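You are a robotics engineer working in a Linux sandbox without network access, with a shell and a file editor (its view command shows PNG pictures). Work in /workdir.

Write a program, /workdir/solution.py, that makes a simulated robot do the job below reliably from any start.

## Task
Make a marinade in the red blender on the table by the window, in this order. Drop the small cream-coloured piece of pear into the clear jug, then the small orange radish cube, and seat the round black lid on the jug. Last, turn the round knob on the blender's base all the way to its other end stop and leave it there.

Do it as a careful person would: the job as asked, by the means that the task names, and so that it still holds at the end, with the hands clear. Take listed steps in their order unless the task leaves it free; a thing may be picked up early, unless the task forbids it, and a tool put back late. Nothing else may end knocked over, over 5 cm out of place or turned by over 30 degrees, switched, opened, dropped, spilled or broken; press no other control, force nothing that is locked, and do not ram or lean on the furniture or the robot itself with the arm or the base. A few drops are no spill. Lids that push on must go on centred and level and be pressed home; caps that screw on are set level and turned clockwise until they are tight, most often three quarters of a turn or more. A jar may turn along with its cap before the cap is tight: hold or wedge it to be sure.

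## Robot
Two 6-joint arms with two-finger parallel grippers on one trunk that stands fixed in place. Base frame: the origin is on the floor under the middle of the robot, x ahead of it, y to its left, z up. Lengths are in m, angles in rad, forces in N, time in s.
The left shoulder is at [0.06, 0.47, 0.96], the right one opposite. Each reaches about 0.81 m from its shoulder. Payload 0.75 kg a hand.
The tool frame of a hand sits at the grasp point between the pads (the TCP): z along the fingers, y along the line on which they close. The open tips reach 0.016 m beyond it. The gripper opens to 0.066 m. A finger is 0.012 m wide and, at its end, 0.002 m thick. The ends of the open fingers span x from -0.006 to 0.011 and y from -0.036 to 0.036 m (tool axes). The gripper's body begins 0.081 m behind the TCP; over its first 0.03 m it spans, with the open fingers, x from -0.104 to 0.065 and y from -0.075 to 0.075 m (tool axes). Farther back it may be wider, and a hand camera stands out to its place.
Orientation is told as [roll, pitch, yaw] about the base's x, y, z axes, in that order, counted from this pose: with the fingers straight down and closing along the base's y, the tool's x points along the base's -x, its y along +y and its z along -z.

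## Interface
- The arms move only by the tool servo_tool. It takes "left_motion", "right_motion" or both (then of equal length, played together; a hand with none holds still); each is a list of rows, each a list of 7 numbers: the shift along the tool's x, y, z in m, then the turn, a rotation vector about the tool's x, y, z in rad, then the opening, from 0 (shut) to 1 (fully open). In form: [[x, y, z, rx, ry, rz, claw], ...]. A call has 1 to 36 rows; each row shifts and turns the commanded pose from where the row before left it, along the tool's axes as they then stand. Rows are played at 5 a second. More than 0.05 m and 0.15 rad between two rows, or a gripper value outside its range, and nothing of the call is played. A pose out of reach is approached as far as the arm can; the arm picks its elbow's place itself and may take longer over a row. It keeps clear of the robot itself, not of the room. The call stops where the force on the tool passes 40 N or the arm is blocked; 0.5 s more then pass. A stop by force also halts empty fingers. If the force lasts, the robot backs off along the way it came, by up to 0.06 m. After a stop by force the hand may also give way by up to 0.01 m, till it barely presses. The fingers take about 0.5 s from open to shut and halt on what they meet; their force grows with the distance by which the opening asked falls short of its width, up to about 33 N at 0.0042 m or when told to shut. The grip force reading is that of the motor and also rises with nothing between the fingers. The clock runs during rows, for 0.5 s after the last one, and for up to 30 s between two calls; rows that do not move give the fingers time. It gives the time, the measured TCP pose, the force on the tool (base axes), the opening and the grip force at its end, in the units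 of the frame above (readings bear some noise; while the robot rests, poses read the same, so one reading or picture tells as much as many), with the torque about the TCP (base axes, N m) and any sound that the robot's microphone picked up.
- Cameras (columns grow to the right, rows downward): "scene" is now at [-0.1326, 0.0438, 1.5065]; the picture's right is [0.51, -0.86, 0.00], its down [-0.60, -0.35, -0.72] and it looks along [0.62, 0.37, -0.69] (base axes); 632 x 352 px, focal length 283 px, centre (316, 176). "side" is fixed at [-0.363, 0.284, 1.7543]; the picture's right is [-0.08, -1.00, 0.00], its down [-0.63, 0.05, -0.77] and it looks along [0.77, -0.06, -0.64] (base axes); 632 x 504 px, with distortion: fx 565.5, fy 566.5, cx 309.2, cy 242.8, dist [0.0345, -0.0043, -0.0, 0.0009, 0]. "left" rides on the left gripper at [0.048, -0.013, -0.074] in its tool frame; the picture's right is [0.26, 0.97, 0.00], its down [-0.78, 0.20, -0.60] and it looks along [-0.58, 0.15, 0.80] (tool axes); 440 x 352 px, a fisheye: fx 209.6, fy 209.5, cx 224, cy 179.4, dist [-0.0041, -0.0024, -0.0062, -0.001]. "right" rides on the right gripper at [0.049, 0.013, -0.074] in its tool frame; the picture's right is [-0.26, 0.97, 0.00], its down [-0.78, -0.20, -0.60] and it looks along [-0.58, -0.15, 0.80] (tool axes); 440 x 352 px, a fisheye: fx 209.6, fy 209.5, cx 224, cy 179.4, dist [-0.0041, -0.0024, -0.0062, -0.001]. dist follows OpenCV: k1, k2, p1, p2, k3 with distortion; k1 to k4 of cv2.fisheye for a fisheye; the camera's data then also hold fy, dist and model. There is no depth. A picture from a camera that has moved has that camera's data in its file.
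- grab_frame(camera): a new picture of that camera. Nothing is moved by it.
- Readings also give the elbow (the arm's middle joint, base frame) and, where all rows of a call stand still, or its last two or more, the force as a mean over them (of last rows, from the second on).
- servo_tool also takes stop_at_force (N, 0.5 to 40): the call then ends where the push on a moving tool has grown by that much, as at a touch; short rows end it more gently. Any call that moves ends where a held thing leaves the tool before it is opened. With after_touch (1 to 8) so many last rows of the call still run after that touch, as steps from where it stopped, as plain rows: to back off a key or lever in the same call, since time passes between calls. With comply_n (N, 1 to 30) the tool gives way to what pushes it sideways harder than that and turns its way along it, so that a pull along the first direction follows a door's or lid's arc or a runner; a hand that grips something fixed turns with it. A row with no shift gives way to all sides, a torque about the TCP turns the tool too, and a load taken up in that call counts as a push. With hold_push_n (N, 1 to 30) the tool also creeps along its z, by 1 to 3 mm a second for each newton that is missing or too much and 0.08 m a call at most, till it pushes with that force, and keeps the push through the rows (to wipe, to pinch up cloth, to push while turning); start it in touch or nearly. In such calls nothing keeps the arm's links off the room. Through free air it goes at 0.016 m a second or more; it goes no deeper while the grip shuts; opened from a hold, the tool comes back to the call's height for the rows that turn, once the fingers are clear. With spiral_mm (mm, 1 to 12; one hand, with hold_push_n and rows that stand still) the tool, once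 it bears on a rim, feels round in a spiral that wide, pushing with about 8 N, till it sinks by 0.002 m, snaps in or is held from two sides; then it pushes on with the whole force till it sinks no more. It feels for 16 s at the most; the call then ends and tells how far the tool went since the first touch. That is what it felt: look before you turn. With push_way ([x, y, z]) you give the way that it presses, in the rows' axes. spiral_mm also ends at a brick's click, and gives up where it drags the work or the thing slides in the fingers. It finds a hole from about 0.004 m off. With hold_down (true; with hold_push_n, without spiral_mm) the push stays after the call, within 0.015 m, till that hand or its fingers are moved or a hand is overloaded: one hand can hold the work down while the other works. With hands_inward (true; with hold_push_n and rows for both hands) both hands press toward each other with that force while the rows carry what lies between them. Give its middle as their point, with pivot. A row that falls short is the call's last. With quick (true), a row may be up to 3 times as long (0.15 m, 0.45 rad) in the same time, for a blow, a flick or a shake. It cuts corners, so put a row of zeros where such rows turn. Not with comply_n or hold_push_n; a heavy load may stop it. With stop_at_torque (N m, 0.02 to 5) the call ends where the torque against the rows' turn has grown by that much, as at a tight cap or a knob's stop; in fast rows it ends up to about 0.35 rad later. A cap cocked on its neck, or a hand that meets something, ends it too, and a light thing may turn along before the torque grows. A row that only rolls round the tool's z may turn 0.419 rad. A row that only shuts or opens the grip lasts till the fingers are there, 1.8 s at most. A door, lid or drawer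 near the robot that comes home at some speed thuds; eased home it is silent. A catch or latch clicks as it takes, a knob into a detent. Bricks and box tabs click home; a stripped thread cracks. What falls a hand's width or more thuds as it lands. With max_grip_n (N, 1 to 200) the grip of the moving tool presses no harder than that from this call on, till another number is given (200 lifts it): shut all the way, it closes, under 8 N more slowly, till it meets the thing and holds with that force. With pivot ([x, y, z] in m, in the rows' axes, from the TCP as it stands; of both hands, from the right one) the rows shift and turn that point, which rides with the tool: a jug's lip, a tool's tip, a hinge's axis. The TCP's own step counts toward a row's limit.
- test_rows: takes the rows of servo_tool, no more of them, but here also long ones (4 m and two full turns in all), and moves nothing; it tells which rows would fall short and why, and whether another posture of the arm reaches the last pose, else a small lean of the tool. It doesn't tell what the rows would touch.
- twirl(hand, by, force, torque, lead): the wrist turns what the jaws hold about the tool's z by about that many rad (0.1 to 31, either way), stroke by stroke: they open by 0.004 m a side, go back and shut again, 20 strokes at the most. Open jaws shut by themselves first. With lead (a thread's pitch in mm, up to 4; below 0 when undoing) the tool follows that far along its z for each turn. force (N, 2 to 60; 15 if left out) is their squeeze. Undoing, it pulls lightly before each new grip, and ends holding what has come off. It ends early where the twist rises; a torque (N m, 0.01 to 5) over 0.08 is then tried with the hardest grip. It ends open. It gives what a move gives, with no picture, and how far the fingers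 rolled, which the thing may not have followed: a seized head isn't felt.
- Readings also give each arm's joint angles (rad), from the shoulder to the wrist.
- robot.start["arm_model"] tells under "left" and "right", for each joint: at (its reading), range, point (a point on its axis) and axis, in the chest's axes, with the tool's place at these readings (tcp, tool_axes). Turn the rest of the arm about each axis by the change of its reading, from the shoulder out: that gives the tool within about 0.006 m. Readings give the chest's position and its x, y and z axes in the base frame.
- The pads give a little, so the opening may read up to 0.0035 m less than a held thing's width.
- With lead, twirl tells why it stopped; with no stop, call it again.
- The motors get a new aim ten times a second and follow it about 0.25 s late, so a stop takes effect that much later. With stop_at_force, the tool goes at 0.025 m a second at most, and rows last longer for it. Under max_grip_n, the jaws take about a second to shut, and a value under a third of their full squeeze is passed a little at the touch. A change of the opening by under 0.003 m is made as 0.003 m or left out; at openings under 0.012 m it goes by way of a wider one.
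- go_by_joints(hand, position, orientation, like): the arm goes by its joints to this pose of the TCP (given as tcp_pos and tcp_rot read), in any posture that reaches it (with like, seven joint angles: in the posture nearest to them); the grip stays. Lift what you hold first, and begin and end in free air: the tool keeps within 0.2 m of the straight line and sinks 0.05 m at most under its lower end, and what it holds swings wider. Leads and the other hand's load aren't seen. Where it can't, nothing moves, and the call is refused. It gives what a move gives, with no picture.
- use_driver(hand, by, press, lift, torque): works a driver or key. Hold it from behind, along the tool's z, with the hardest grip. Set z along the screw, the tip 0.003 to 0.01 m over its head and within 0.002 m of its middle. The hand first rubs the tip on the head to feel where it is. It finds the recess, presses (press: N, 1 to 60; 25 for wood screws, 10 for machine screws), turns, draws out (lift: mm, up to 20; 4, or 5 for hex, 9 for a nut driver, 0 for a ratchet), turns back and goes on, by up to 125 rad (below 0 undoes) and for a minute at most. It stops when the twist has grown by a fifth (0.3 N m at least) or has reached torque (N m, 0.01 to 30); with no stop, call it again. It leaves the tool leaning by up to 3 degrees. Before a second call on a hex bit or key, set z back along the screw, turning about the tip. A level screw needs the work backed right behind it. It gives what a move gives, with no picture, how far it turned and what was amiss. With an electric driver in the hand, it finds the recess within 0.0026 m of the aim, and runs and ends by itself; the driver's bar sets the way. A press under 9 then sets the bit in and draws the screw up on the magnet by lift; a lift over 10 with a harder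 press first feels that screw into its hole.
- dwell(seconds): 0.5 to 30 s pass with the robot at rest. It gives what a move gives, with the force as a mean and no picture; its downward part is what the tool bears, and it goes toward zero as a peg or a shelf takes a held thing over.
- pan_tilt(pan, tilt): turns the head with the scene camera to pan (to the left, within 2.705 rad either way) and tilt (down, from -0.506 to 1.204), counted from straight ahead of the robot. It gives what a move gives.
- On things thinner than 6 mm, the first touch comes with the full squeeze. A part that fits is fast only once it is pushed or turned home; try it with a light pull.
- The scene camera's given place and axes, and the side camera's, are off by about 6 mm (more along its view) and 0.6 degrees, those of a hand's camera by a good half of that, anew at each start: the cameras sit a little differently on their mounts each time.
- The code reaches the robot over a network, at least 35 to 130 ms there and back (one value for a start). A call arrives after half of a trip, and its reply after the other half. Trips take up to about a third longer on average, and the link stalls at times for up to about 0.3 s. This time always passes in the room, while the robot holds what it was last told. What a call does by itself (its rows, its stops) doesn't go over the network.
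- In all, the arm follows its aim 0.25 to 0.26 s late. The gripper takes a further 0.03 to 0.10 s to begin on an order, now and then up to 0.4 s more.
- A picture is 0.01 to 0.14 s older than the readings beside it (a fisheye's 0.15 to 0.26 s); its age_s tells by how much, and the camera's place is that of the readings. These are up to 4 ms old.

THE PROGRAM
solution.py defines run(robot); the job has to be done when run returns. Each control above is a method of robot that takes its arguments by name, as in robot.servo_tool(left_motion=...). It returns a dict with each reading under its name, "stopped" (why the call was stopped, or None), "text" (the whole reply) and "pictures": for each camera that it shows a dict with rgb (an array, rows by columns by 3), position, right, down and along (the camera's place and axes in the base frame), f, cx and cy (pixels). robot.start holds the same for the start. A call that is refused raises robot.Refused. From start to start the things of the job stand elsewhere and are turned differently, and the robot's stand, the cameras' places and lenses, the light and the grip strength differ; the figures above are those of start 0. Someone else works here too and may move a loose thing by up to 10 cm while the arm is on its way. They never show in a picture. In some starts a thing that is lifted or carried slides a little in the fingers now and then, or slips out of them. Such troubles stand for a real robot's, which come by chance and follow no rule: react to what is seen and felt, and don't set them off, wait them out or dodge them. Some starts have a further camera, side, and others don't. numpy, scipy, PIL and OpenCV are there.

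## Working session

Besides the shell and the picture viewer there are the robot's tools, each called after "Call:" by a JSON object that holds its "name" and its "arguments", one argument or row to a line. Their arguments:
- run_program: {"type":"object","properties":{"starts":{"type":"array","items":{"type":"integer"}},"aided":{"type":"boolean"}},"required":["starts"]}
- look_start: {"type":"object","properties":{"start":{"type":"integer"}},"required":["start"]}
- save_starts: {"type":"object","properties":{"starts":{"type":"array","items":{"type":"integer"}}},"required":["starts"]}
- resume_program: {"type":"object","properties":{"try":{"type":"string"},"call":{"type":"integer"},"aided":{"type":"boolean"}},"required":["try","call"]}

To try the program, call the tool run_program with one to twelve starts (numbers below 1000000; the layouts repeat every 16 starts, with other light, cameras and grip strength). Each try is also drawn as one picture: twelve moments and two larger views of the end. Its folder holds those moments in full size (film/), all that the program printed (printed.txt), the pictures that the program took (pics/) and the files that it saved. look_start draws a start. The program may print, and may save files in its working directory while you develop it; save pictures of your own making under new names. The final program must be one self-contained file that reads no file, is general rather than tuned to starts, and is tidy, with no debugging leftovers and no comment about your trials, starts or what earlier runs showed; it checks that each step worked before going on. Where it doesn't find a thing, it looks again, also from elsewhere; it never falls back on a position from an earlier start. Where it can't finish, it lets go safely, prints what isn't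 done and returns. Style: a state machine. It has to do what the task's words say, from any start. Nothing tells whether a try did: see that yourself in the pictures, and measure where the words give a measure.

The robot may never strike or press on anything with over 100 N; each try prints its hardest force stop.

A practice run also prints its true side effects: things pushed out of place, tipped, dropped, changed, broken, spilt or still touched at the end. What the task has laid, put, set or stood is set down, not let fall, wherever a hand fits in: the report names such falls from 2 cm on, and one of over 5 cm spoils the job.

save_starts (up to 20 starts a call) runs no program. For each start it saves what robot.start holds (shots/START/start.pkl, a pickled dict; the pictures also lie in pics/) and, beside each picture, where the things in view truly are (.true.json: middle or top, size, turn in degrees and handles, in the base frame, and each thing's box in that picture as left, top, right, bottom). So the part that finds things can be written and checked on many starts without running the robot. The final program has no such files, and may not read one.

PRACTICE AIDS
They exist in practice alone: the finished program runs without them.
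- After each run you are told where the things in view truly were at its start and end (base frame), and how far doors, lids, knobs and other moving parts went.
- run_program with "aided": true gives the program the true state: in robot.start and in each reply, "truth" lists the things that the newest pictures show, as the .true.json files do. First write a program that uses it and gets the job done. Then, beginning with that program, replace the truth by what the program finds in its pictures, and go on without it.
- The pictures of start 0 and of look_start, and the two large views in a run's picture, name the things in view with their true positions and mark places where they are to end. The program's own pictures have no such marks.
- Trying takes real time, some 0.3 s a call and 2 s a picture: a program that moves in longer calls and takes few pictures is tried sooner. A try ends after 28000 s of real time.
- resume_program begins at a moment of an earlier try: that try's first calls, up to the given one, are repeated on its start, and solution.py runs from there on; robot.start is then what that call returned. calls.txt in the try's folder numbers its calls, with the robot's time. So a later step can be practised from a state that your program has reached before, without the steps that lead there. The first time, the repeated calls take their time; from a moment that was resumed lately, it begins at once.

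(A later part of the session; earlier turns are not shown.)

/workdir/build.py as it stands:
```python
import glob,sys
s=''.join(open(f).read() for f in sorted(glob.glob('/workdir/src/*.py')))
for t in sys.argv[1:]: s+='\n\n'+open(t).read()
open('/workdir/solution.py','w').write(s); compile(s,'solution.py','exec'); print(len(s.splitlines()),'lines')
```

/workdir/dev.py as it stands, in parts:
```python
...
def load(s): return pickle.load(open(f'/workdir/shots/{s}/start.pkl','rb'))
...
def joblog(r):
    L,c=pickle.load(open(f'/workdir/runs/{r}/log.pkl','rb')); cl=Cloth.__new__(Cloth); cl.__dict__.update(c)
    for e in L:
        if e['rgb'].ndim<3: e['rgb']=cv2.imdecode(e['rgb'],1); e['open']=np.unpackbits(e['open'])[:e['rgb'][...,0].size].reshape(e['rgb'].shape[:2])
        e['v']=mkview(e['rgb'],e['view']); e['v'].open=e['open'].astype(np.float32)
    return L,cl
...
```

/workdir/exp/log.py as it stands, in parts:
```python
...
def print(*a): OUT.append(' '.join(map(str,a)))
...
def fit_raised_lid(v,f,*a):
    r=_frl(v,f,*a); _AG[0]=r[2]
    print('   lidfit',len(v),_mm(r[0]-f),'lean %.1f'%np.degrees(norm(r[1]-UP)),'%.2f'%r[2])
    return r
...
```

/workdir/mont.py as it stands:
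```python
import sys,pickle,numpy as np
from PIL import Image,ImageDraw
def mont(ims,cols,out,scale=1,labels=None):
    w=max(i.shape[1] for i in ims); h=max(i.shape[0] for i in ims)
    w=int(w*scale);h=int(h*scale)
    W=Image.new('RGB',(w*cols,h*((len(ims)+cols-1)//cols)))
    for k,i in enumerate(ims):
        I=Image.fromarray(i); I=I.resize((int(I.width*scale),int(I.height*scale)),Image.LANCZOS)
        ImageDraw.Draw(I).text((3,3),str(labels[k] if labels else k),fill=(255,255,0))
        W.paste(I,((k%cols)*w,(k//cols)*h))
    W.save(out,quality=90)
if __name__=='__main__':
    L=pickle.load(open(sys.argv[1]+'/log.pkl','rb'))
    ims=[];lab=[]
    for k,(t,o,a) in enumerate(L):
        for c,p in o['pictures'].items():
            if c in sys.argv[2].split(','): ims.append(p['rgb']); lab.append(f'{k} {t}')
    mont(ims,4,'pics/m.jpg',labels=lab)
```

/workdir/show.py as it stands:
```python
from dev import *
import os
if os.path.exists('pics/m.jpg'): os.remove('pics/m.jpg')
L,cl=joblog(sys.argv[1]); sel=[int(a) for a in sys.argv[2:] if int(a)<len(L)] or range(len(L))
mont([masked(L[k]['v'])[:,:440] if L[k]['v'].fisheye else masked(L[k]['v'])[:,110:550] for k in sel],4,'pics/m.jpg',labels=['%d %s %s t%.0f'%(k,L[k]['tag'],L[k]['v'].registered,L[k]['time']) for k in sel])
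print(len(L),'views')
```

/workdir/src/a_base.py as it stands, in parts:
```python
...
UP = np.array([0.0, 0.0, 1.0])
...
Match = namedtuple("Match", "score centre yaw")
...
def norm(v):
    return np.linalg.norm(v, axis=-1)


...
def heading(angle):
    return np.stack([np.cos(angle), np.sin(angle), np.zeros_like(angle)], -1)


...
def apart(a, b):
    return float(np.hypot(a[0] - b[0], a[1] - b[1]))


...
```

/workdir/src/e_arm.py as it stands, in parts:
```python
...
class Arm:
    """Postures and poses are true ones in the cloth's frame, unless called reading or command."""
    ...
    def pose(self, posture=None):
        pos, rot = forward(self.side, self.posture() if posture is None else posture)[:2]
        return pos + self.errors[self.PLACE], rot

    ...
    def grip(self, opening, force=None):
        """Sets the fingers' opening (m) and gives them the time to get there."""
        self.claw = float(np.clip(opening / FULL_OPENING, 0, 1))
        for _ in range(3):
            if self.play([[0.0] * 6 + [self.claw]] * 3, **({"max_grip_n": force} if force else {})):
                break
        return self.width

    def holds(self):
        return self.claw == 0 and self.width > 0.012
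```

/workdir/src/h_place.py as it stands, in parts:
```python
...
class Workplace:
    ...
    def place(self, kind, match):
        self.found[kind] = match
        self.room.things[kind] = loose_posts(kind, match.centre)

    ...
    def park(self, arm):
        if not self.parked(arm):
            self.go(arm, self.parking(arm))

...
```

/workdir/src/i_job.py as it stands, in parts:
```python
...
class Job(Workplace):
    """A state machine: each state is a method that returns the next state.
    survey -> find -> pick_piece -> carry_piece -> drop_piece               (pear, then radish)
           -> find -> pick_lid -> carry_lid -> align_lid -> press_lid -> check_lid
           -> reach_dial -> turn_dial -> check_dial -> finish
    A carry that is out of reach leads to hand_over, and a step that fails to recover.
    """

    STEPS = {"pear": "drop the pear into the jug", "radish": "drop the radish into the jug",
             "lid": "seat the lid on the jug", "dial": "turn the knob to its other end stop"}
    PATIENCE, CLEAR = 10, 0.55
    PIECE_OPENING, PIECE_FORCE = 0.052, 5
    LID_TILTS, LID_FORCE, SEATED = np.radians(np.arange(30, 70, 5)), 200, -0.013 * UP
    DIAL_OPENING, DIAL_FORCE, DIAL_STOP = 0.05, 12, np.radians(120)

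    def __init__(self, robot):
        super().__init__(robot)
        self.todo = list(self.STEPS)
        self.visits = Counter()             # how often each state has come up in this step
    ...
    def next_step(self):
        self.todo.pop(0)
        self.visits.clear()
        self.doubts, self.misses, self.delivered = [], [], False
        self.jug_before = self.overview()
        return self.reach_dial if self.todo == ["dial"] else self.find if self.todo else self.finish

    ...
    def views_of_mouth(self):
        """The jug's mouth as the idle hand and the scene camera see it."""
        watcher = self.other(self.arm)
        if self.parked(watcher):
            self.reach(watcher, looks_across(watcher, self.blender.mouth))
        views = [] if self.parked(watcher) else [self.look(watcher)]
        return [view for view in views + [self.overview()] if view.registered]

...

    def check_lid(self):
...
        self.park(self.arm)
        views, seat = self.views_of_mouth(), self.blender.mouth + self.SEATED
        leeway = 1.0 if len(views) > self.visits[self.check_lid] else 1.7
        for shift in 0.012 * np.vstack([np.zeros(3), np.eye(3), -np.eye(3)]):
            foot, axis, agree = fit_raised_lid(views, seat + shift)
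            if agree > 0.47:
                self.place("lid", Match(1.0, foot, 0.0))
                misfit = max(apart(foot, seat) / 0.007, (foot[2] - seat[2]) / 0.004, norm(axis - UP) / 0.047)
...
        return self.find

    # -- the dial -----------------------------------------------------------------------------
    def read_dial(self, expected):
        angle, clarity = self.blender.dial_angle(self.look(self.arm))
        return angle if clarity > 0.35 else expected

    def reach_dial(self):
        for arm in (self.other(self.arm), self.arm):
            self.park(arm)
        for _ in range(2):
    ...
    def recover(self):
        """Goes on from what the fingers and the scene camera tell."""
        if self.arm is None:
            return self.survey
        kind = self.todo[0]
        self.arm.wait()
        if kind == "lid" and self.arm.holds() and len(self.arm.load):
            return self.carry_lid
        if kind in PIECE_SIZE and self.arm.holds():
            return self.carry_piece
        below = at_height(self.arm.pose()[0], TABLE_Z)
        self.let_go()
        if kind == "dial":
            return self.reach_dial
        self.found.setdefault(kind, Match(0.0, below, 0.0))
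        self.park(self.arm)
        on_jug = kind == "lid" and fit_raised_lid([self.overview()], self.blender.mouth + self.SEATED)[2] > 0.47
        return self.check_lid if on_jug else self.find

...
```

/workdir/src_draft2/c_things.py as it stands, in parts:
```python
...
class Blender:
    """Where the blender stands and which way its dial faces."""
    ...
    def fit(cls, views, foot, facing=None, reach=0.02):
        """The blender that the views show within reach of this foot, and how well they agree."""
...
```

Call:
{"name": "run_program", "arguments": {
  "starts": [28,31,35,38],
  "aided": true
}}

```text
start 28: the program ran to its end; ended at 185 s after 73 calls; force stops 0; side effects: none; picture: runs/025_start28/film.png
truly, at the start (base frame, m): pear piece middle [0.265, 0.507, 0.759], turned 8.0 degrees; blender jug middle [0.434, 0.48, 1.003], turned -84.0 degrees; radish cube middle [0.292, 0.398, 0.76], turned -161.0 degrees; blender lid middle [0.28, 0.807, 0.769], turned 28.0 degrees; blender speed dial middle [0.339, 0.495, 0.835], turned to 0.0 degrees (shut 0.0, open 120.0); blender middle [0.431, 0.505, 0.825], turned -84.0 degrees
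truly, at the end (base frame, m): pear piece middle [0.265, 0.507, 0.759], turned 8.0 degrees; blender jug middle [0.434, 0.48, 1.003], turned -84.0 degrees; radish cube middle [0.292, 0.398, 0.76], turned -161.0 degrees; blender lid middle [0.28, 0.807, 0.769], turned 28.0 degrees; blender speed dial middle [0.339, 0.495, 0.835], turned to 0.0 degrees (shut 0.0, open 120.0); blender middle [0.431, 0.505, 0.825], turned -84.0 degrees
truly, parts that move: blender speed dial turns from 0 (shut) to 120 (open) degrees: 0 at the start, 0 to 0 on the way, 0 at the end; window table call bell button slides from 0 (shut) to 2 (open) mm: -0 at the start, -0 to -0 on the way, -0 at the end
no way
crossings 9 settled [1.7  1.91 2.12 3.65 4.79]

start 31: the program ran to its end; ended at 189 s after 77 calls; force stops 0; side effects: none; picture: runs/025_start31/film.png
truly, at the start (base frame, m): pear piece middle [0.476, -0.32, 0.759], turned 166.0 degrees; blender jug middle [0.435, -0.571, 1.003], turned 175.0 degrees; radish cube middle [0.387, -0.304, 0.76], turned 160.0 degrees; blender lid middle [0.715, -0.434, 0.769], turned 87.0 degrees; blender speed dial middle [0.467, -0.48, 0.835], turned to 0.0 degrees (shut 0.0, open 120.0); blender middle [0.46, -0.573, 0.825], turned 175.0 degrees
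truly, at the end (base frame, m): pear piece middle [0.476, -0.32, 0.759], turned 166.0 degrees; blender jug middle [0.435, -0.571, 1.003], turned 175.0 degrees; radish cube middle [0.387, -0.304, 0.76], turned 160.0 degrees; blender lid middle [0.715, -0.434, 0.769], turned 87.0 degrees; blender speed dial middle [0.467, -0.48, 0.835], turned to 0.0 degrees (shut 0.0, open 120.0); blender drive middle [0.46, -0.573, 0.896], turned to 0.0 degrees (shut 0.0, open 180.0); blender middle [0.46, -0.573, 0.825], turned 175.0 degrees; cloth napkin middle [0.419, -0.84, 0.751], its own corners [[0.496, -0.891, 0.751], [0.494, -0.89, 0.752], [0.336, -0.874, 0.751], [0.337, -0.875, 0.751]], 52% lying open
truly, parts that move: blender speed dial turns from 0 (shut) to 120 (open) degrees: 0 at the start, 0 to 0 on the way, 0 at the end; blender drive turns from 0 (shut) to 180 (open) degrees: 0 at the start, 0 to 0 on the way, 0 at the end
no way
crossings 12 settled [1.91 2.05 2.12 2.84 2.88]

start 35: the program ran to its end; ended at 164 s after 62 calls; force stops 0; side effects: none; picture: runs/025_start35/film.png
truly, at the start (base frame, m): pear piece middle [0.329, 0.139, 0.759], turned -96.0 degrees; blender jug middle [0.458, 0.071, 1.003], turned -91.0 degrees; radish cube middle [0.336, -0.052, 0.76], turned -120.0 degrees; blender lid middle [0.366, 0.342, 0.769], turned -28.0 degrees; blender speed dial middle [0.365, 0.097, 0.835], turned to 0.0 degrees (shut 0.0, open 120.0)
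truly, at the end (base frame, m): pear piece middle [0.329, 0.139, 0.759], turned -96.0 degrees; blender jug middle [0.458, 0.071, 1.003], turned -91.0 degrees; radish cube middle [0.336, -0.052, 0.76], turned -120.0 degrees; blender lid middle [0.366, 0.342, 0.769], turned -28.0 degrees; blender speed dial middle [0.365, 0.097, 0.835], turned to 0.0 degrees (shut 0.0, open 120.0); blender drive middle [0.458, 0.096, 0.896], turned to 0.0 degrees (shut 0.0, open 180.0); blender middle [0.458, 0.096, 0.825], turned -91.0 degrees
truly, parts that move: blender speed dial turns from 0 (shut) to 120 (open) degrees: 0 at the start, 0 to 0 on the way, 0 at the end; blender drive turns from 0 (shut) to 180 (open) degrees: 0 at the start, 0 to 0 on the way, 0 at the end; window table call bell button slides from 0 (shut) to 2 (open) mm: -0 at the start, -0 to -0 on the way, -0 at the end
crossings 8 settled [1.49 1.63 1.69 1.79 2.39]

start 38: the program ran to its end; ended at 170 s after 77 calls; force stops 1, the hardest at 40 N; side effects: none; picture: runs/025_start38/film.png
truly, at the start (base frame, m): pear piece middle [0.469, -0.013, 0.759], turned -15.0 degrees; blender jug middle [0.579, -0.14, 1.003], turned -137.0 degrees; radish cube middle [0.534, 0.026, 0.76], turned 9.0 degrees; blender lid middle [0.658, 0.151, 0.769], turned -65.0 degrees; blender speed dial middle [0.535, -0.055, 0.835], turned to 0.0 degrees (shut 0.0, open 120.0)
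truly, at the end (base frame, m): pear piece middle [0.469, -0.013, 0.759], turned -15.0 degrees; blender jug middle [0.579, -0.14, 1.003], turned -137.0 degrees; radish cube middle [0.534, 0.026, 0.76], turned 9.0 degrees; blender lid middle [0.658, 0.151, 0.769], turned -65.0 degrees; blender speed dial middle [0.535, -0.055, 0.835], turned to 0.0 degrees (shut 0.0, open 120.0); blender drive middle [0.597, -0.123, 0.896], turned to 0.0 degrees (shut 0.0, open 180.0); blender middle [0.597, -0.123, 0.825], turned -137.0 degrees
truly, parts that move: blender speed dial turns from 0 (shut) to 120 (open) degrees: 0 at the start, 0 to 0 on the way, 0 at the end; blender drive turns from 0 (shut) to 180 (open) degrees: 0 at the start, 0 to 0 on the way, 0 at the end
crossings 14 settled [1.64 1.9  2.18 2.3  8.19]
```

View /workdir/pics/m.jpg

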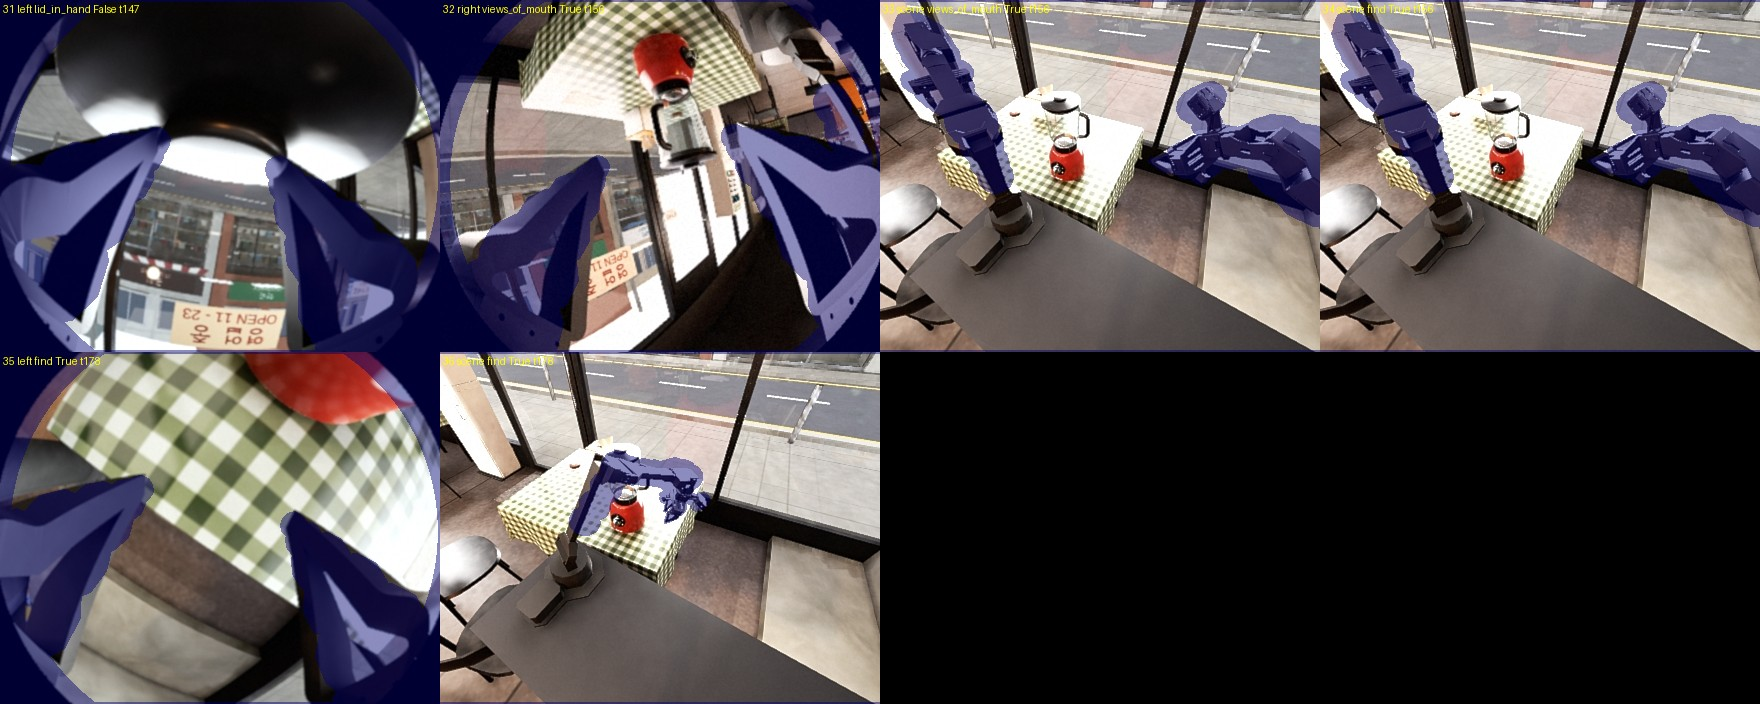

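```bash
cd /workdir; cat > t_v.py <<'EOF'
from dev import *
import os
def mis(r,seat): f,a,g=r; return '%.2f/%.1f'%(g,max(apart(f,seat)/0.007,(f[2]-seat[2])/0.004,norm(a-UP)/0.047))
for d in sorted(sum([glob.glob('runs/%s_*'%a) for a in sys.argv[1:]],[])):
    L,cl=joblog(os.path.basename(d))
    K=[e for e in L if 'check_lid' in e['stack'] and 'views_of_mouth' in e['stack']][:2]
    if not K: continue
    seat=Blender(*K[0]['blender']).mouth-0.013*UP; V=[e['v'] for e in K if e['v'].registered]
    E=[e['v'] for e in L if e['tag'].startswith('scene') and 'pick_lid' in e['stack']][0]
    f=fit_raised_lid
    print(d[5:],len(V),'wide',mis(f(V,seat),seat),'mid',mis(f(V,seat,0.005),seat),'tight',mis(f(V,seat,0.003),seat),'| 7mm high: mid',mis(f(V,seat-0.007*UP,0.005),seat-0.007*UP),'tight',mis(f(V,seat-0.007*UP,0.003),seat-0.007*UP),'| scene',mis(f(V[-1:],seat,0.005),seat),'empty',mis(f([E],seat,0.005),seat))
EOF
python3 t_v.py 020 022
```

```text
020_start0 2 wide 0.71/0.2 mid 0.71/0.2 tight 0.72/0.2 | 7mm high: mid 0.72/1.7 tight 0.71/1.7 | scene 0.87/0.3 empty 0.27/0.7
020_start14 2 wide 0.64/0.3 mid 0.63/0.3 tight 0.63/0.4 | 7mm high: mid 0.64/1.8 tight 0.55/0.9 | scene 0.90/0.3 empty 0.19/0.6
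020_start17 2 wide 0.77/0.5 mid 0.74/0.5 tight 0.77/0.4 | 7mm high: mid 0.77/1.8 tight 0.76/1.8 | scene 0.89/0.4 empty 0.16/0.5
020_start20 2 wide 0.63/0.3 mid 0.66/0.3 tight 0.64/0.3 | 7mm high: mid 0.65/2.0 tight 0.60/1.7 | scene 0.79/0.3 empty 0.23/0.8
020_start21 2 wide 0.78/0.5 mid 0.79/0.5 tight 0.76/0.5 | 7mm high: mid 0.80/2.2 tight 0.81/2.2 | scene 0.86/0.6 empty 0.32/0.3
020_start25 2 wide 0.71/0.3 mid 0.75/0.3 tight 0.71/0.3 | 7mm high: mid 0.68/1.9 tight 0.71/1.9 | scene 0.79/0.3 empty 0.38/0.4
020_start26 2 wide 0.75/0.1 mid 0.76/0.1 tight 0.75/0.1 | 7mm high: mid 0.74/1.9 tight 0.73/1.8 | scene 0.90/0.2 empty 0.27/1.0
020_start27 2 wide 0.71/0.4 mid 0.67/0.4 tight 0.72/0.3 | 7mm high: mid 0.70/2.0 tight 0.67/2.0 | scene 0.85/0.4 empty 0.33/1.8
020_start29 2 wide 0.77/0.4 mid 0.77/0.4 tight 0.79/0.4 | 7mm high: mid 0.83/2.1 tight 0.79/2.1 | scene 0.80/0.3 empty 0.27/0.9
020_start30 2 wide 0.72/0.6 mid 0.65/0.4 tight 0.68/0.4 | 7mm high: mid 0.66/1.9 tight 0.67/1.9 | scene 0.82/0.3 empty 0.20/0.4
020_start32 2 wide 0.58/0.7 mid 0.57/0.6 tight 0.54/0.5 | 7mm high: mid 0.61/1.7 tight 0.57/1.7 | scene 0.52/0.9 empty 0.15/0.5
020_start34 2 wide 0.61/0.2 mid 0.63/0.2 tight 0.66/0.2 | 7mm high: mid 0.65/1.8 tight 0.64/1.7 | scene 0.87/0.1 empty 0.33/0.5
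022_start28 2 wide 0.56/0.7 mid 0.58/0.7 tight 0.56/0.4 | 7mm high: mid 0.52/1.7 tight 0.52/1.5 | scene 0.79/0.2 empty 0.22/0.9
022_start31 2 wide 0.67/0.6 mid 0.67/0.6 tight 0.72/0.3 | 7mm high: mid 0.78/1.5 tight 0.76/1.6 | scene 0.82/0.3 empty 0.24/0.5
022_start35 2 wide 0.74/0.3 mid 0.76/0.3 tight 0.77/0.4 | 7mm high: mid 0.77/2.0 tight 0.73/2.0 | scene 0.88/0.3 empty 0.24/0.6
022_start38 2 wide 0.72/0.5 mid 0.71/0.5 tight 0.71/0.5 | 7mm high: mid 0.73/1.9 tight 0.64/1.5 | scene 0.76/0.2 empty 0.24/0.9
022_start39 2 wide 0.70/0.4 mid 0.68/0.4 tight 0.69/0.4 | 7mm high: mid 0.69/2.1 tight 0.69/2.1 | scene 0.73/0.2 empty 0.28/0.5
022_start40 2 wide 0.78/0.4 mid 0.80/0.4 tight 0.76/0.4 | 7mm high: mid 0.80/1.7 tight 0.79/1.7 | scene 0.84/0.4 empty 0.24/0.5
022_start44 2 wide 0.46/0.8 mid 0.45/0.6 tight 0.43/0.4 | 7mm high: mid 0.44/0.9 tight 0.38/0.8 | scene 0.51/0.3 empty 0.04/0.1
022_start47 2 wide 0.67/0.3 mid 0.65/0.3 tight 0.71/0.2 | 7mm high: mid 0.61/1.4 tight 0.60/1.4 | scene 0.00/0.0 empty 0.33/1.0
022_start48 2 wide 0.76/0.4 mid 0.74/0.4 tight 0.75/0.4 | 7mm high: mid 0.79/1.8 tight 0.78/1.8 | scene 0.92/0.3 empty 0.39/0.4
022_start49 2 wide 0.73/0.3 mid 0.75/0.3 tight 0.74/0.2 | 7mm high: mid 0.75/1.9 tight 0.74/1.8 | scene 0.86/0.1 empty 0.27/1.1
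022_start54 2 wide 0.73/0.4 mid 0.73/0.3 tight 0.71/0.3 | 7mm high: mid 0.69/1.8 tight 0.74/1.8 | scene 0.72/0.3 empty 0.21/0.9
022_start55 2 wide 0.70/0.5 mid 0.70/0.4 tight 0.69/0.3 | 7mm high: mid 0.68/1.9 tight 0.69/1.9 | scene 0.82/0.4 empty 0.14/0.6
```

```bash
cd /workdir && python3 - <<'EOF'
s=open('src/i_job.py').read(); a=s.index('    def check_lid('); b=s.index('    # -- the dial')
s=s[:a]+'''    def check_lid(self):
        """Looks whether the lid sits centred, level and home; one camera alone, or a second seating, has more leeway."""
        self.park(self.arm)
        views, seat = self.views_of_mouth(), self.blender.mouth + self.SEATED
        fits = [fit_raised_lid(views, seat + shift, 0.006) for shift in 0.011 * np.vstack([np.zeros(3), np.eye(3), -np.eye(3)])]
        foot, axis, agree = max(fits, key=lambda fit: fit[2] - 8 * norm(fit[0] - seat))
        if agree < (0.35 if self.delivered else self.LID_SHOWS):
            return self.find
        self.place("lid", Match(1.0, foot, 0.0))
        misfit = max(apart(foot, seat) / 0.007, (foot[2] - seat[2]) / 0.004, norm(axis - UP) / 0.047)
        leeway = 1.0 if len(views) > self.visits[self.check_lid] else 1.4
        return self.next_step() if misfit < leeway else self.pick_lid

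'''+s[b:]
s=s.replace('self.SEATED)[2] > 0.47','self.SEATED)[2] > self.LID_SHOWS').replace('PATIENCE, CLEAR = 10, 0.55','PATIENCE, CLEAR, LID_SHOWS = 10, 0.55, 0.47')
open('src/i_job.py','w').write(s)
EOF
cat > exp/fault.py <<'EOF'
# fault injection, chosen by the blender's place
_done=set()
def once(k):
    if k in _done: return False
    _done.add(k); print('   !! FAULT',k); return True
_follow=Arm.follow; JOB=[]
_init=Job.__init__
def _i(s,r): _init(s,r); JOB.append(s); s.mode=int(np.asarray(r.start['pictures']['scene']['rgb']).sum())%4; print('   !! mode',s.mode)
Job.__init__=_i
def follow(s,path,pace,free=True):
    j=JOB[0]; st=[x.function for x in inspect.stack(0)]
    if s.holds() and len(path)>8 and ((j.todo[0]==('pear','radish')[j.mode%2] and 'carry_piece' in st) or (j.mode<2 and 'carry_lid' in st)) and once(j.todo[0]):
        _follow(s,path[:int(len(path)*(0.3,0.6,0.8,0.45)[j.mode])],pace); print('   !! drop at',s.pose()[0].round(3))
        s.grip(0.066); s.grip(0); return False
    return _follow(s,path,pace,free)
Arm.follow=follow
_hover=Job.hover
def hover(s,lift):
    if lift==0.004 and s.mode>=2 and once('aim'): s.aim=s.aim+0.009*heading(s.blender.foot[0]*1000)
    _hover(s,lift)
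Job.hover=hover
_lih=Job.lid_in_hand
def lih(s):
    r=_lih(s)
    if s.mode==3 and inspect.stack(0)[1].function=='press_lid' and once('release'): return r[0]-0.02*UP,r[1]
    return r
Job.lid_in_hand=lih
EOF
python3 build.py exp/log.py exp/fault.py; python3 - <<'EOF'
import pickle,numpy as np
print({s:int(np.asarray(pickle.load(open(f'/workdir/shots/{s}/start.pkl','rb'))['pictures']['scene']['rgb']).sum())%4 for s in range(20)})
EOF
```

```text
1952 lines
{0: 2, 1: 2, 2: 2, 3: 0, 4: 0, 5: 2, 6: 2, 7: 3, 8: 1, 9: 1, 10: 2, 11: 2, 12: 0, 13: 2, 14: 3, 15: 3, 16: 2, 17: 1, 18: 3, 19: 0}
```

Call:
{"name": "run_program", "arguments": {
  "starts": [3,4,8,9,2,5,7,15],
  "aided": true
}}

```text
start 3: the program ran to its end; ended at 271 s after 176 calls; force stops 0; side effects: radish cube on the floor; picture: runs/026_start3/film.png
truly, at the start (base frame, m): pear piece middle [0.329, 0.139, 0.759], turned -96.0 degrees; blender jug middle [0.458, 0.071, 1.003], turned -91.0 degrees; radish cube middle [0.336, -0.052, 0.76], turned -120.0 degrees; blender lid middle [0.366, 0.342, 0.769], turned -28.0 degrees; blender speed dial middle [0.365, 0.097, 0.835], turned to 0.0 degrees (shut 0.0, open 120.0)
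truly, at the end (base frame, m): pear piece middle [0.489, 0.088, 0.936], turned -109.0 degrees; blender jug middle [0.458, 0.071, 1.003], turned -91.0 degrees; radish cube middle [0.356, -0.376, 0.011], turned -123.0 degrees; blender lid middle [0.366, 0.342, 0.769], turned -28.0 degrees; blender speed dial middle [0.365, 0.097, 0.835], turned to 0.0 degrees (shut 0.0, open 120.0)
truly, parts that move: blender speed dial turns from 0 (shut) to 120 (open) degrees: 0 at the start, 0 to 0 on the way, 0 at the end; blender drive turns from 0 (shut) to 180 (open) degrees: 0 at the start, 0 to 0 on the way, -0 at the end; window table call bell button slides from 0 (shut) to 2 (open) mm: -0 at the start, -0 to -0 on the way, -0 at the end
S f p f p c d f p c recover f give_up F
   !! mode 1
   !! FAULT radish
   !! drop at [0.351 0.008 1.092]
carry_piece: the left hand has lost what it held
The radish doesn't show.
Not done: drop the radish into the jug; seat the lid on the jug; turn the knob to its other end stop

start 4: the program ran to its end; ended at 340 s after 210 calls; force stops 0; side effects: none; picture: runs/026_start4/film.png
truly, at the start (base frame, m): pear piece middle [0.31, 0.127, 0.759], turned -140.0 degrees; blender jug middle [0.453, 0.052, 1.003], turned -97.0 degrees; radish cube middle [0.327, 0.078, 0.76], turned -154.0 degrees; blender lid middle [0.403, 0.323, 0.769], turned -118.0 degrees; blender speed dial middle [0.364, 0.087, 0.835], turned to 0.0 degrees (shut 0.0, open 120.0)
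truly, at the end (base frame, m): pear piece middle [0.481, 0.059, 0.936], turned -35.0 degrees; blender jug middle [0.452, 0.053, 1.003], turned -98.0 degrees; radish cube middle [0.458, 0.074, 0.943], turned 149.0 degrees; blender lid middle [0.457, 0.077, 1.112], turned -143.0 degrees; blender speed dial middle [0.363, 0.088, 0.835], turned to 119.9 degrees (shut 0.0, open 120.0)
truly, parts that move: blender speed dial turns from 0 (shut) to 120 (open) degrees: 0 at the start, 0 to 120 on the way, 119.9 at the end; blender drive turns from 0 (shut) to 180 (open) degrees: 0 at the start, 0 to 0 on the way, 0 at the end
S f p c recover f p c d f p c d f P C A R A R K r t t k F
   !! mode 2
   !! FAULT pear
   !! drop at [0.317 0.093 1.166]
carry_piece: the left hand has lost what it held
   !! FAULT aim
The job is done.

start 8: the program ran to its end; ended at 300 s after 198 calls; force stops 0; side effects: none; picture: runs/026_start8/film.png
truly, at the start (base frame, m): pear piece middle [0.256, 0.281, 0.759], turned -82.0 degrees; blender jug middle [0.52, 0.206, 1.003], turned -83.0 degrees; radish cube middle [0.351, 0.026, 0.76], turned -39.0 degrees; blender lid middle [0.413, 0.534, 0.769], turned -54.0 degrees; blender speed dial middle [0.425, 0.219, 0.835], turned to 0.0 degrees (shut 0.0, open 120.0)
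truly, at the end (base frame, m): pear piece middle [0.503, 0.254, 0.937], turned -64.0 degrees; blender jug middle [0.52, 0.206, 1.003], turned -83.0 degrees; radish cube middle [0.541, 0.206, 0.937], turned -45.0 degrees; blender lid middle [0.519, 0.232, 1.112], turned -93.0 degrees; blender speed dial middle [0.425, 0.22, 0.835], turned to 120.0 degrees (shut 0.0, open 120.0)
truly, parts that move: blender speed dial turns from 0 (shut) to 120 (open) degrees: 0 at the start, 0 to 120 on the way, 120 at the end; blender drive turns from 0 (shut) to 180 (open) degrees: 0 at the start, 0 to 0 on the way, 0 at the end; window table call bell button slides from 0 (shut) to 2 (open) mm: -0 at the start, -0 to -0 on the way, -0 at the end
S f p c recover f p c d f p c d f P C recover f P C A R K r t t k F
   !! mode 0
   !! FAULT pear
   !! drop at [0.276 0.265 0.955]
carry_piece: the left hand has lost what it held
   !! FAULT lid
   !! drop at [0.451 0.499 0.971]
carry_lid: the left hand has lost what it held
The job is done.

start 9: the program ran to its end; ended at 307 s after 192 calls; force stops 0; side effects: none; picture: runs/026_start9/film.png
truly, at the start (base frame, m): pear piece middle [0.346, 0.143, 0.759], turned 28.0 degrees; blender jug middle [0.552, 0.146, 1.003], turned -84.0 degrees; radish cube middle [0.366, -0.045, 0.76], turned -89.0 degrees; blender lid middle [0.309, 0.358, 0.769], turned -5.0 degrees; blender speed dial middle [0.457, 0.162, 0.835], turned to 0.0 degrees (shut 0.0, open 120.0)
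truly, at the end (base frame, m): pear piece middle [0.578, 0.186, 0.938], turned 32.0 degrees; blender jug middle [0.552, 0.146, 1.003], turned -84.0 degrees; radish cube middle [0.522, 0.184, 0.936], turned -21.0 degrees; blender lid middle [0.548, 0.171, 1.112], turned -12.0 degrees; blender speed dial middle [0.457, 0.161, 0.835], turned to 120.0 degrees (shut 0.0, open 120.0)
truly, parts that move: blender speed dial turns from 0 (shut) to 120 (open) degrees: 0 at the start, 0 to 120 on the way, 120 at the end; blender drive turns from 0 (shut) to 180 (open) degrees: 0 at the start, 0 to 64232.2 on the way, 64232.2 at the end
S f p c recover f p c d f p c d f P C A R A R K r t t k F
   !! mode 2
   !! FAULT pear
   !! drop at [0.454 0.167 1.165]
carry_piece: the left hand has lost what it held
   !! FAULT aim
The job is done.

start 2: the program ran to its end; ended at 277 s after 188 calls; force stops 0; side effects: radish cube on the floor; picture: runs/026_start2/film.png
truly, at the start (base frame, m): pear piece middle [0.294, 0.178, 0.759], turned -164.0 degrees; blender jug middle [0.515, 0.08, 1.003], turned -93.0 degrees; radish cube middle [0.352, 0.074, 0.76], turned 13.0 degrees; blender lid middle [0.493, 0.302, 0.769], turned -160.0 degrees; blender speed dial middle [0.424, 0.11, 0.835], turned to 0.0 degrees (shut 0.0, open 120.0)
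truly, at the end (base frame, m): pear piece middle [0.545, 0.096, 0.937], turned -159.0 degrees; blender jug middle [0.515, 0.08, 1.003], turned -93.0 degrees; radish cube middle [0.016, -0.584, 0.01], turned 64.0 degrees; blender lid middle [0.493, 0.302, 0.769], turned -160.0 degrees; blender speed dial middle [0.424, 0.11, 0.835], turned to 0.0 degrees (shut 0.0, open 120.0)
truly, parts that move: blender speed dial turns from 0 (shut) to 120 (open) degrees: 0 at the start, 0 to 0 on the way, 0 at the end; blender drive turns from 0 (shut) to 180 (open) degrees: 0 at the start, 0 to 0 on the way, 0 at the end; window table call bell button slides from 0 (shut) to 2 (open) mm: -0 at the start, -0 to -0 on the way, -0 at the end
S f p c d f p c recover f give_up F
   !! mode 3
   !! FAULT radish
   !! drop at [0.377 0.086 1.115]
carry_piece: the left hand has lost what it held
The radish doesn't show.
Not done: drop the radish into the jug; seat the lid on the jug; turn the knob to its other end stop

start 5: the program ran to its end; ended at 244 s after 148 calls; force stops 0; side effects: radish cube on the floor; picture: runs/026_start5/film.png
truly, at the start (base frame, m): pear piece middle [0.302, 0.121, 0.759], turned 3.0 degrees; blender jug middle [0.467, 0.098, 1.003], turned -83.0 degrees; radish cube middle [0.295, -0.03, 0.76], turned 129.0 degrees; blender lid middle [0.317, 0.335, 0.769], turned 89.0 degrees; blender speed dial middle [0.372, 0.113, 0.835], turned to 0.0 degrees (shut 0.0, open 120.0)
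truly, at the end (base frame, m): pear piece middle [0.491, 0.147, 0.937], turned -49.0 degrees; blender jug middle [0.467, 0.098, 1.003], turned -83.0 degrees; radish cube middle [0.392, 0.249, 0.01], turned 134.0 degrees; blender lid middle [0.317, 0.335, 0.769], turned 89.0 degrees; blender speed dial middle [0.372, 0.113, 0.835], turned to 0.0 degrees (shut 0.0, open 120.0)
truly, parts that move: blender speed dial turns from 0 (shut) to 120 (open) degrees: 0 at the start, 0 to 0 on the way, 0 at the end; blender drive turns from 0 (shut) to 180 (open) degrees: 0 at the start, 0 to 0 on the way, 0 at the end; window table call bell button slides from 0 (shut) to 2 (open) mm: -0 at the start, -0 to -0 on the way, -0 at the end
S f p c d f p c recover f give_up F
   !! mode 3
   !! FAULT radish
   !! drop at [ 0.334 -0.02   1.074]
carry_piece: the left hand has lost what it held
The radish doesn't show.
Not done: drop the radish into the jug; seat the lid on the jug; turn the knob to its other end stop

start 7: the program ran to its end; ended at 367 s after 246 calls; force stops 0; side effects: none; picture: runs/026_start7/film.png
truly, at the start (base frame, m): pear piece middle [0.297, 0.079, 0.759], turned 81.0 degrees; blender jug middle [0.584, 0.075, 1.003], turned -90.0 degrees; radish cube middle [0.357, -0.035, 0.76], turned 63.0 degrees; blender lid middle [0.336, 0.303, 0.769], turned -7.0 degrees; blender speed dial middle [0.491, 0.1, 0.835], turned to 0.0 degrees (shut 0.0, open 120.0)
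truly, at the end (base frame, m): pear piece middle [0.606, 0.124, 0.938], turned -132.0 degrees; blender jug middle [0.583, 0.075, 1.003], turned -92.0 degrees; radish cube middle [0.611, 0.081, 0.936], turned 59.0 degrees; blender lid middle [0.583, 0.101, 1.112], turned -18.0 degrees; blender speed dial middle [0.491, 0.101, 0.835], turned to 120.0 degrees (shut 0.0, open 120.0)
truly, parts that move: blender speed dial turns from 0 (shut) to 120 (open) degrees: 0 at the start, 0 to 120 on the way, 120 at the end; blender drive turns from 0 (shut) to 180 (open) degrees: 0 at the start, 0 to 61991.8 on the way, 61991.8 at the end
S f p c d f p c recover f p c d f P C A R K P C A R K r t t k F
   !! mode 3
   !! FAULT radish
   !! drop at [0.421 0.017 1.036]
carry_piece: the left hand has lost what it held
   !! FAULT aim
   !! FAULT release
The job is done.

start 15: the program ran to its end; ended at 124 s after 67 calls; force stops 0; side effects: none; picture: runs/026_start15/film.png
truly, at the start (base frame, m): pear piece middle [0.476, -0.32, 0.759], turned 166.0 degrees; blender jug middle [0.435, -0.571, 1.003], turned 175.0 degrees; radish cube middle [0.387, -0.304, 0.76], turned 160.0 degrees; blender lid middle [0.715, -0.434, 0.769], turned 87.0 degrees; blender speed dial middle [0.467, -0.48, 0.835], turned to 0.0 degrees (shut 0.0, open 120.0); blender middle [0.46, -0.573, 0.825], turned 175.0 degrees
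truly, at the end (base frame, m): pear piece middle [0.644, -0.568, 0.765], turned -59.0 degrees; blender jug middle [0.435, -0.571, 1.003], turned 175.0 degrees; radish cube middle [0.387, -0.304, 0.76], turned 160.0 degrees; blender lid middle [0.718, -0.433, 0.769], turned 87.0 degrees; blender speed dial middle [0.467, -0.48, 0.835], turned to 0.0 degrees (shut 0.0, open 120.0); blender middle [0.46, -0.573, 0.825], turned 175.0 degrees
truly, parts that move: blender speed dial turns from 0 (shut) to 120 (open) degrees: 0 at the start, 0 to 0 on the way, 0 at the end; blender drive turns from 0 (shut) to 180 (open) degrees: 0 at the start, 0 to 0 on the way, 0 at the end
S f p c recover f give_up F
   !! mode 2
   !! FAULT pear
   !! drop at [ 0.485 -0.487  1.146]
carry_piece: the right hand has lost what it held
The pear doesn't show.
Not done: drop the pear into the jug; drop the radish into the jug; seat the lid on the jug; turn the knob to
```

```bash
cd /workdir; cut -c1-150 runs/026_start15/log.txt; sed -n '/^align_lid/,/^reach_dial/p' runs/026_start7/log.txt | cut -c1-130; python3 show.py 026_start15
```

```text
   !! mode 2
survey [pear] t0 v0 c0 None
find [pear] t17 v5 c12 right
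   see pear at [482.7, -315.4] [(0.85, [-0.3, 0.3]), (0.84, [-0.3, 0.3])]
pick_piece [pear] t24 v7 c16 right
   see pear at [482.5, -315.1] [(0.96, [1.0, -0.1]), (0.91, [1.0, -0.1])]
   grip 0.0207 tilt 0
carry_piece [pear] t39 v8 c24 right
   !! FAULT pear
   !! drop at [ 0.485 -0.487  1.146]
   ~ 46.7 heard: thud, thud
   grip 0.0 tilt 18
carry_piece: the right hand has lost what it held
recover [pear] t52 v8 c27 right
find [pear] t59 v8 c31 right
   see pear at [484.9, -486.6] []
   see pear at [658.0, -499.0] []
   see pear at [550.6, -679.5] []
   see pear at [855.7, -372.2] []
   see pear at [859.2, -325.3] []
   warmth n144 3.6
The pear doesn't show.
give_up [pear] t113 v20 c62 right
finish [pear] t117 v20 c64 right
Not done: drop the pear into the jug; drop the radish into the jug; seat the lid on the jug; turn the knob to its other end stop
cpu 24 calls 67 blender ([471.3, -570.1], np.float64(82.5))
align_lid [lid] t185 v29 c114 left
   in hand: rel mouth [0.5, 0.2, 30.2] lean [-0.4 -0.3] held [32.1, 0.0, 27.5] tilt 55.8 elbow 0.78
   in hand: rel mouth [0.5, -0.4, 9.2] lean [0.2 0.2] held [32.1, 0.0, 27.5] tilt 55.8 elbow 0.89
   lidfit 2 [1.7, -0.3, 0.9] lean 0.9 0.63
   !! FAULT aim
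press_lid [lid] t200 v36 c132 left
   press short [-1.5, 1.0, 15.4] F [18.7, -14.1, 10.9]
   press short [0.9, 0.6, 26.3] F [9.0, -7.4, 22.5]
   in hand: rel mouth [6.3, 8.5, -0.1] lean [-1.5 -1.9] held [31.9, 0.2, 27.2] tilt 59.3 elbow 1.06
   !! FAULT release
check_lid [lid] t216 v37 c144 left
   lidfit 2 [13.5, 8.8, -0.7] lean 4.0 0.34
   lidfit 2 [7.0, 9.8, 2.4] lean 5.8 0.44
   lidfit 2 [9.3, 0.7, 8.3] lean 9.2 0.62
   lidfit 2 [6.3, 10.6, -1.2] lean 8.7 0.67
   lidfit 2 [15.6, 6.0, 0.9] lean 1.8 0.27
   lidfit 2 [3.7, 3.1, 2.4] lean 2.2 0.23
   lidfit 2 [0.3, 1.9, 1.1] lean 2.4 0.14
pick_lid [lid] t223 v39 c149 left
   unregistered 39 left pick_lid
   lidfit 2 [1.1, 0.6, -0.4] lean 8.2 0.77
   press short [2.5, 1.0, 4.8] F [8.3, -5.5, 11.3]
   grip 0.05 tilt 66
carry_lid [lid] t245 v41 c163 left
align_lid [lid] t247 v42 c165 left
   in hand: rel mouth [-0.5, -0.7, 29.2] lean [ 0.4 -0.1] held [36.7, -0.0, 25.6] tilt 65.8 elbow 1.07
   in hand: rel mouth [-0.1, -1.5, 11.4] lean [0.3 0.2] held [36.7, -0.0, 25.6] tilt 65.8 elbow 1.14
   lidfit 2 [4.0, 1.9, 3.6] lean 1.5 0.57
press_lid [lid] t264 v49 c185 left
   press short [-0.7, -0.6, 2.0] F [19.2, -12.5, 5.1]
   press short [-0.5, -1.4, 17.1] F [11.3, -9.3, 16.7]
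   in hand: rel mouth [-3.8, -5.1, -13.6] lean [1.8 0.1] held [35.4, -0.5, 24.5] tilt 70.1 elbow 1.30
check_lid [lid] t279 v50 c196 left
   lidfit 2 [-0.6, -0.4, 1.3] lean 0.1 0.67
   lidfit 2 [-10.8, -0.1, 1.0] lean 0.1 0.66
   lidfit 2 [-0.3, -11.1, 1.1] lean 0.1 0.63
   lidfit 2 [-0.7, -0.5, -9.6] lean 0.2 0.67
   lidfit 2 [9.7, -0.6, 1.5] lean 0.2 0.64
   lidfit 2 [-1.1, 10.3, 1.5] lean 0.1 0.64
   lidfit 2 [5.2, 0.3, 8.4] lean 1.1 0.52
reach_dial [dial] t286 v53 c203 left
20 views
```

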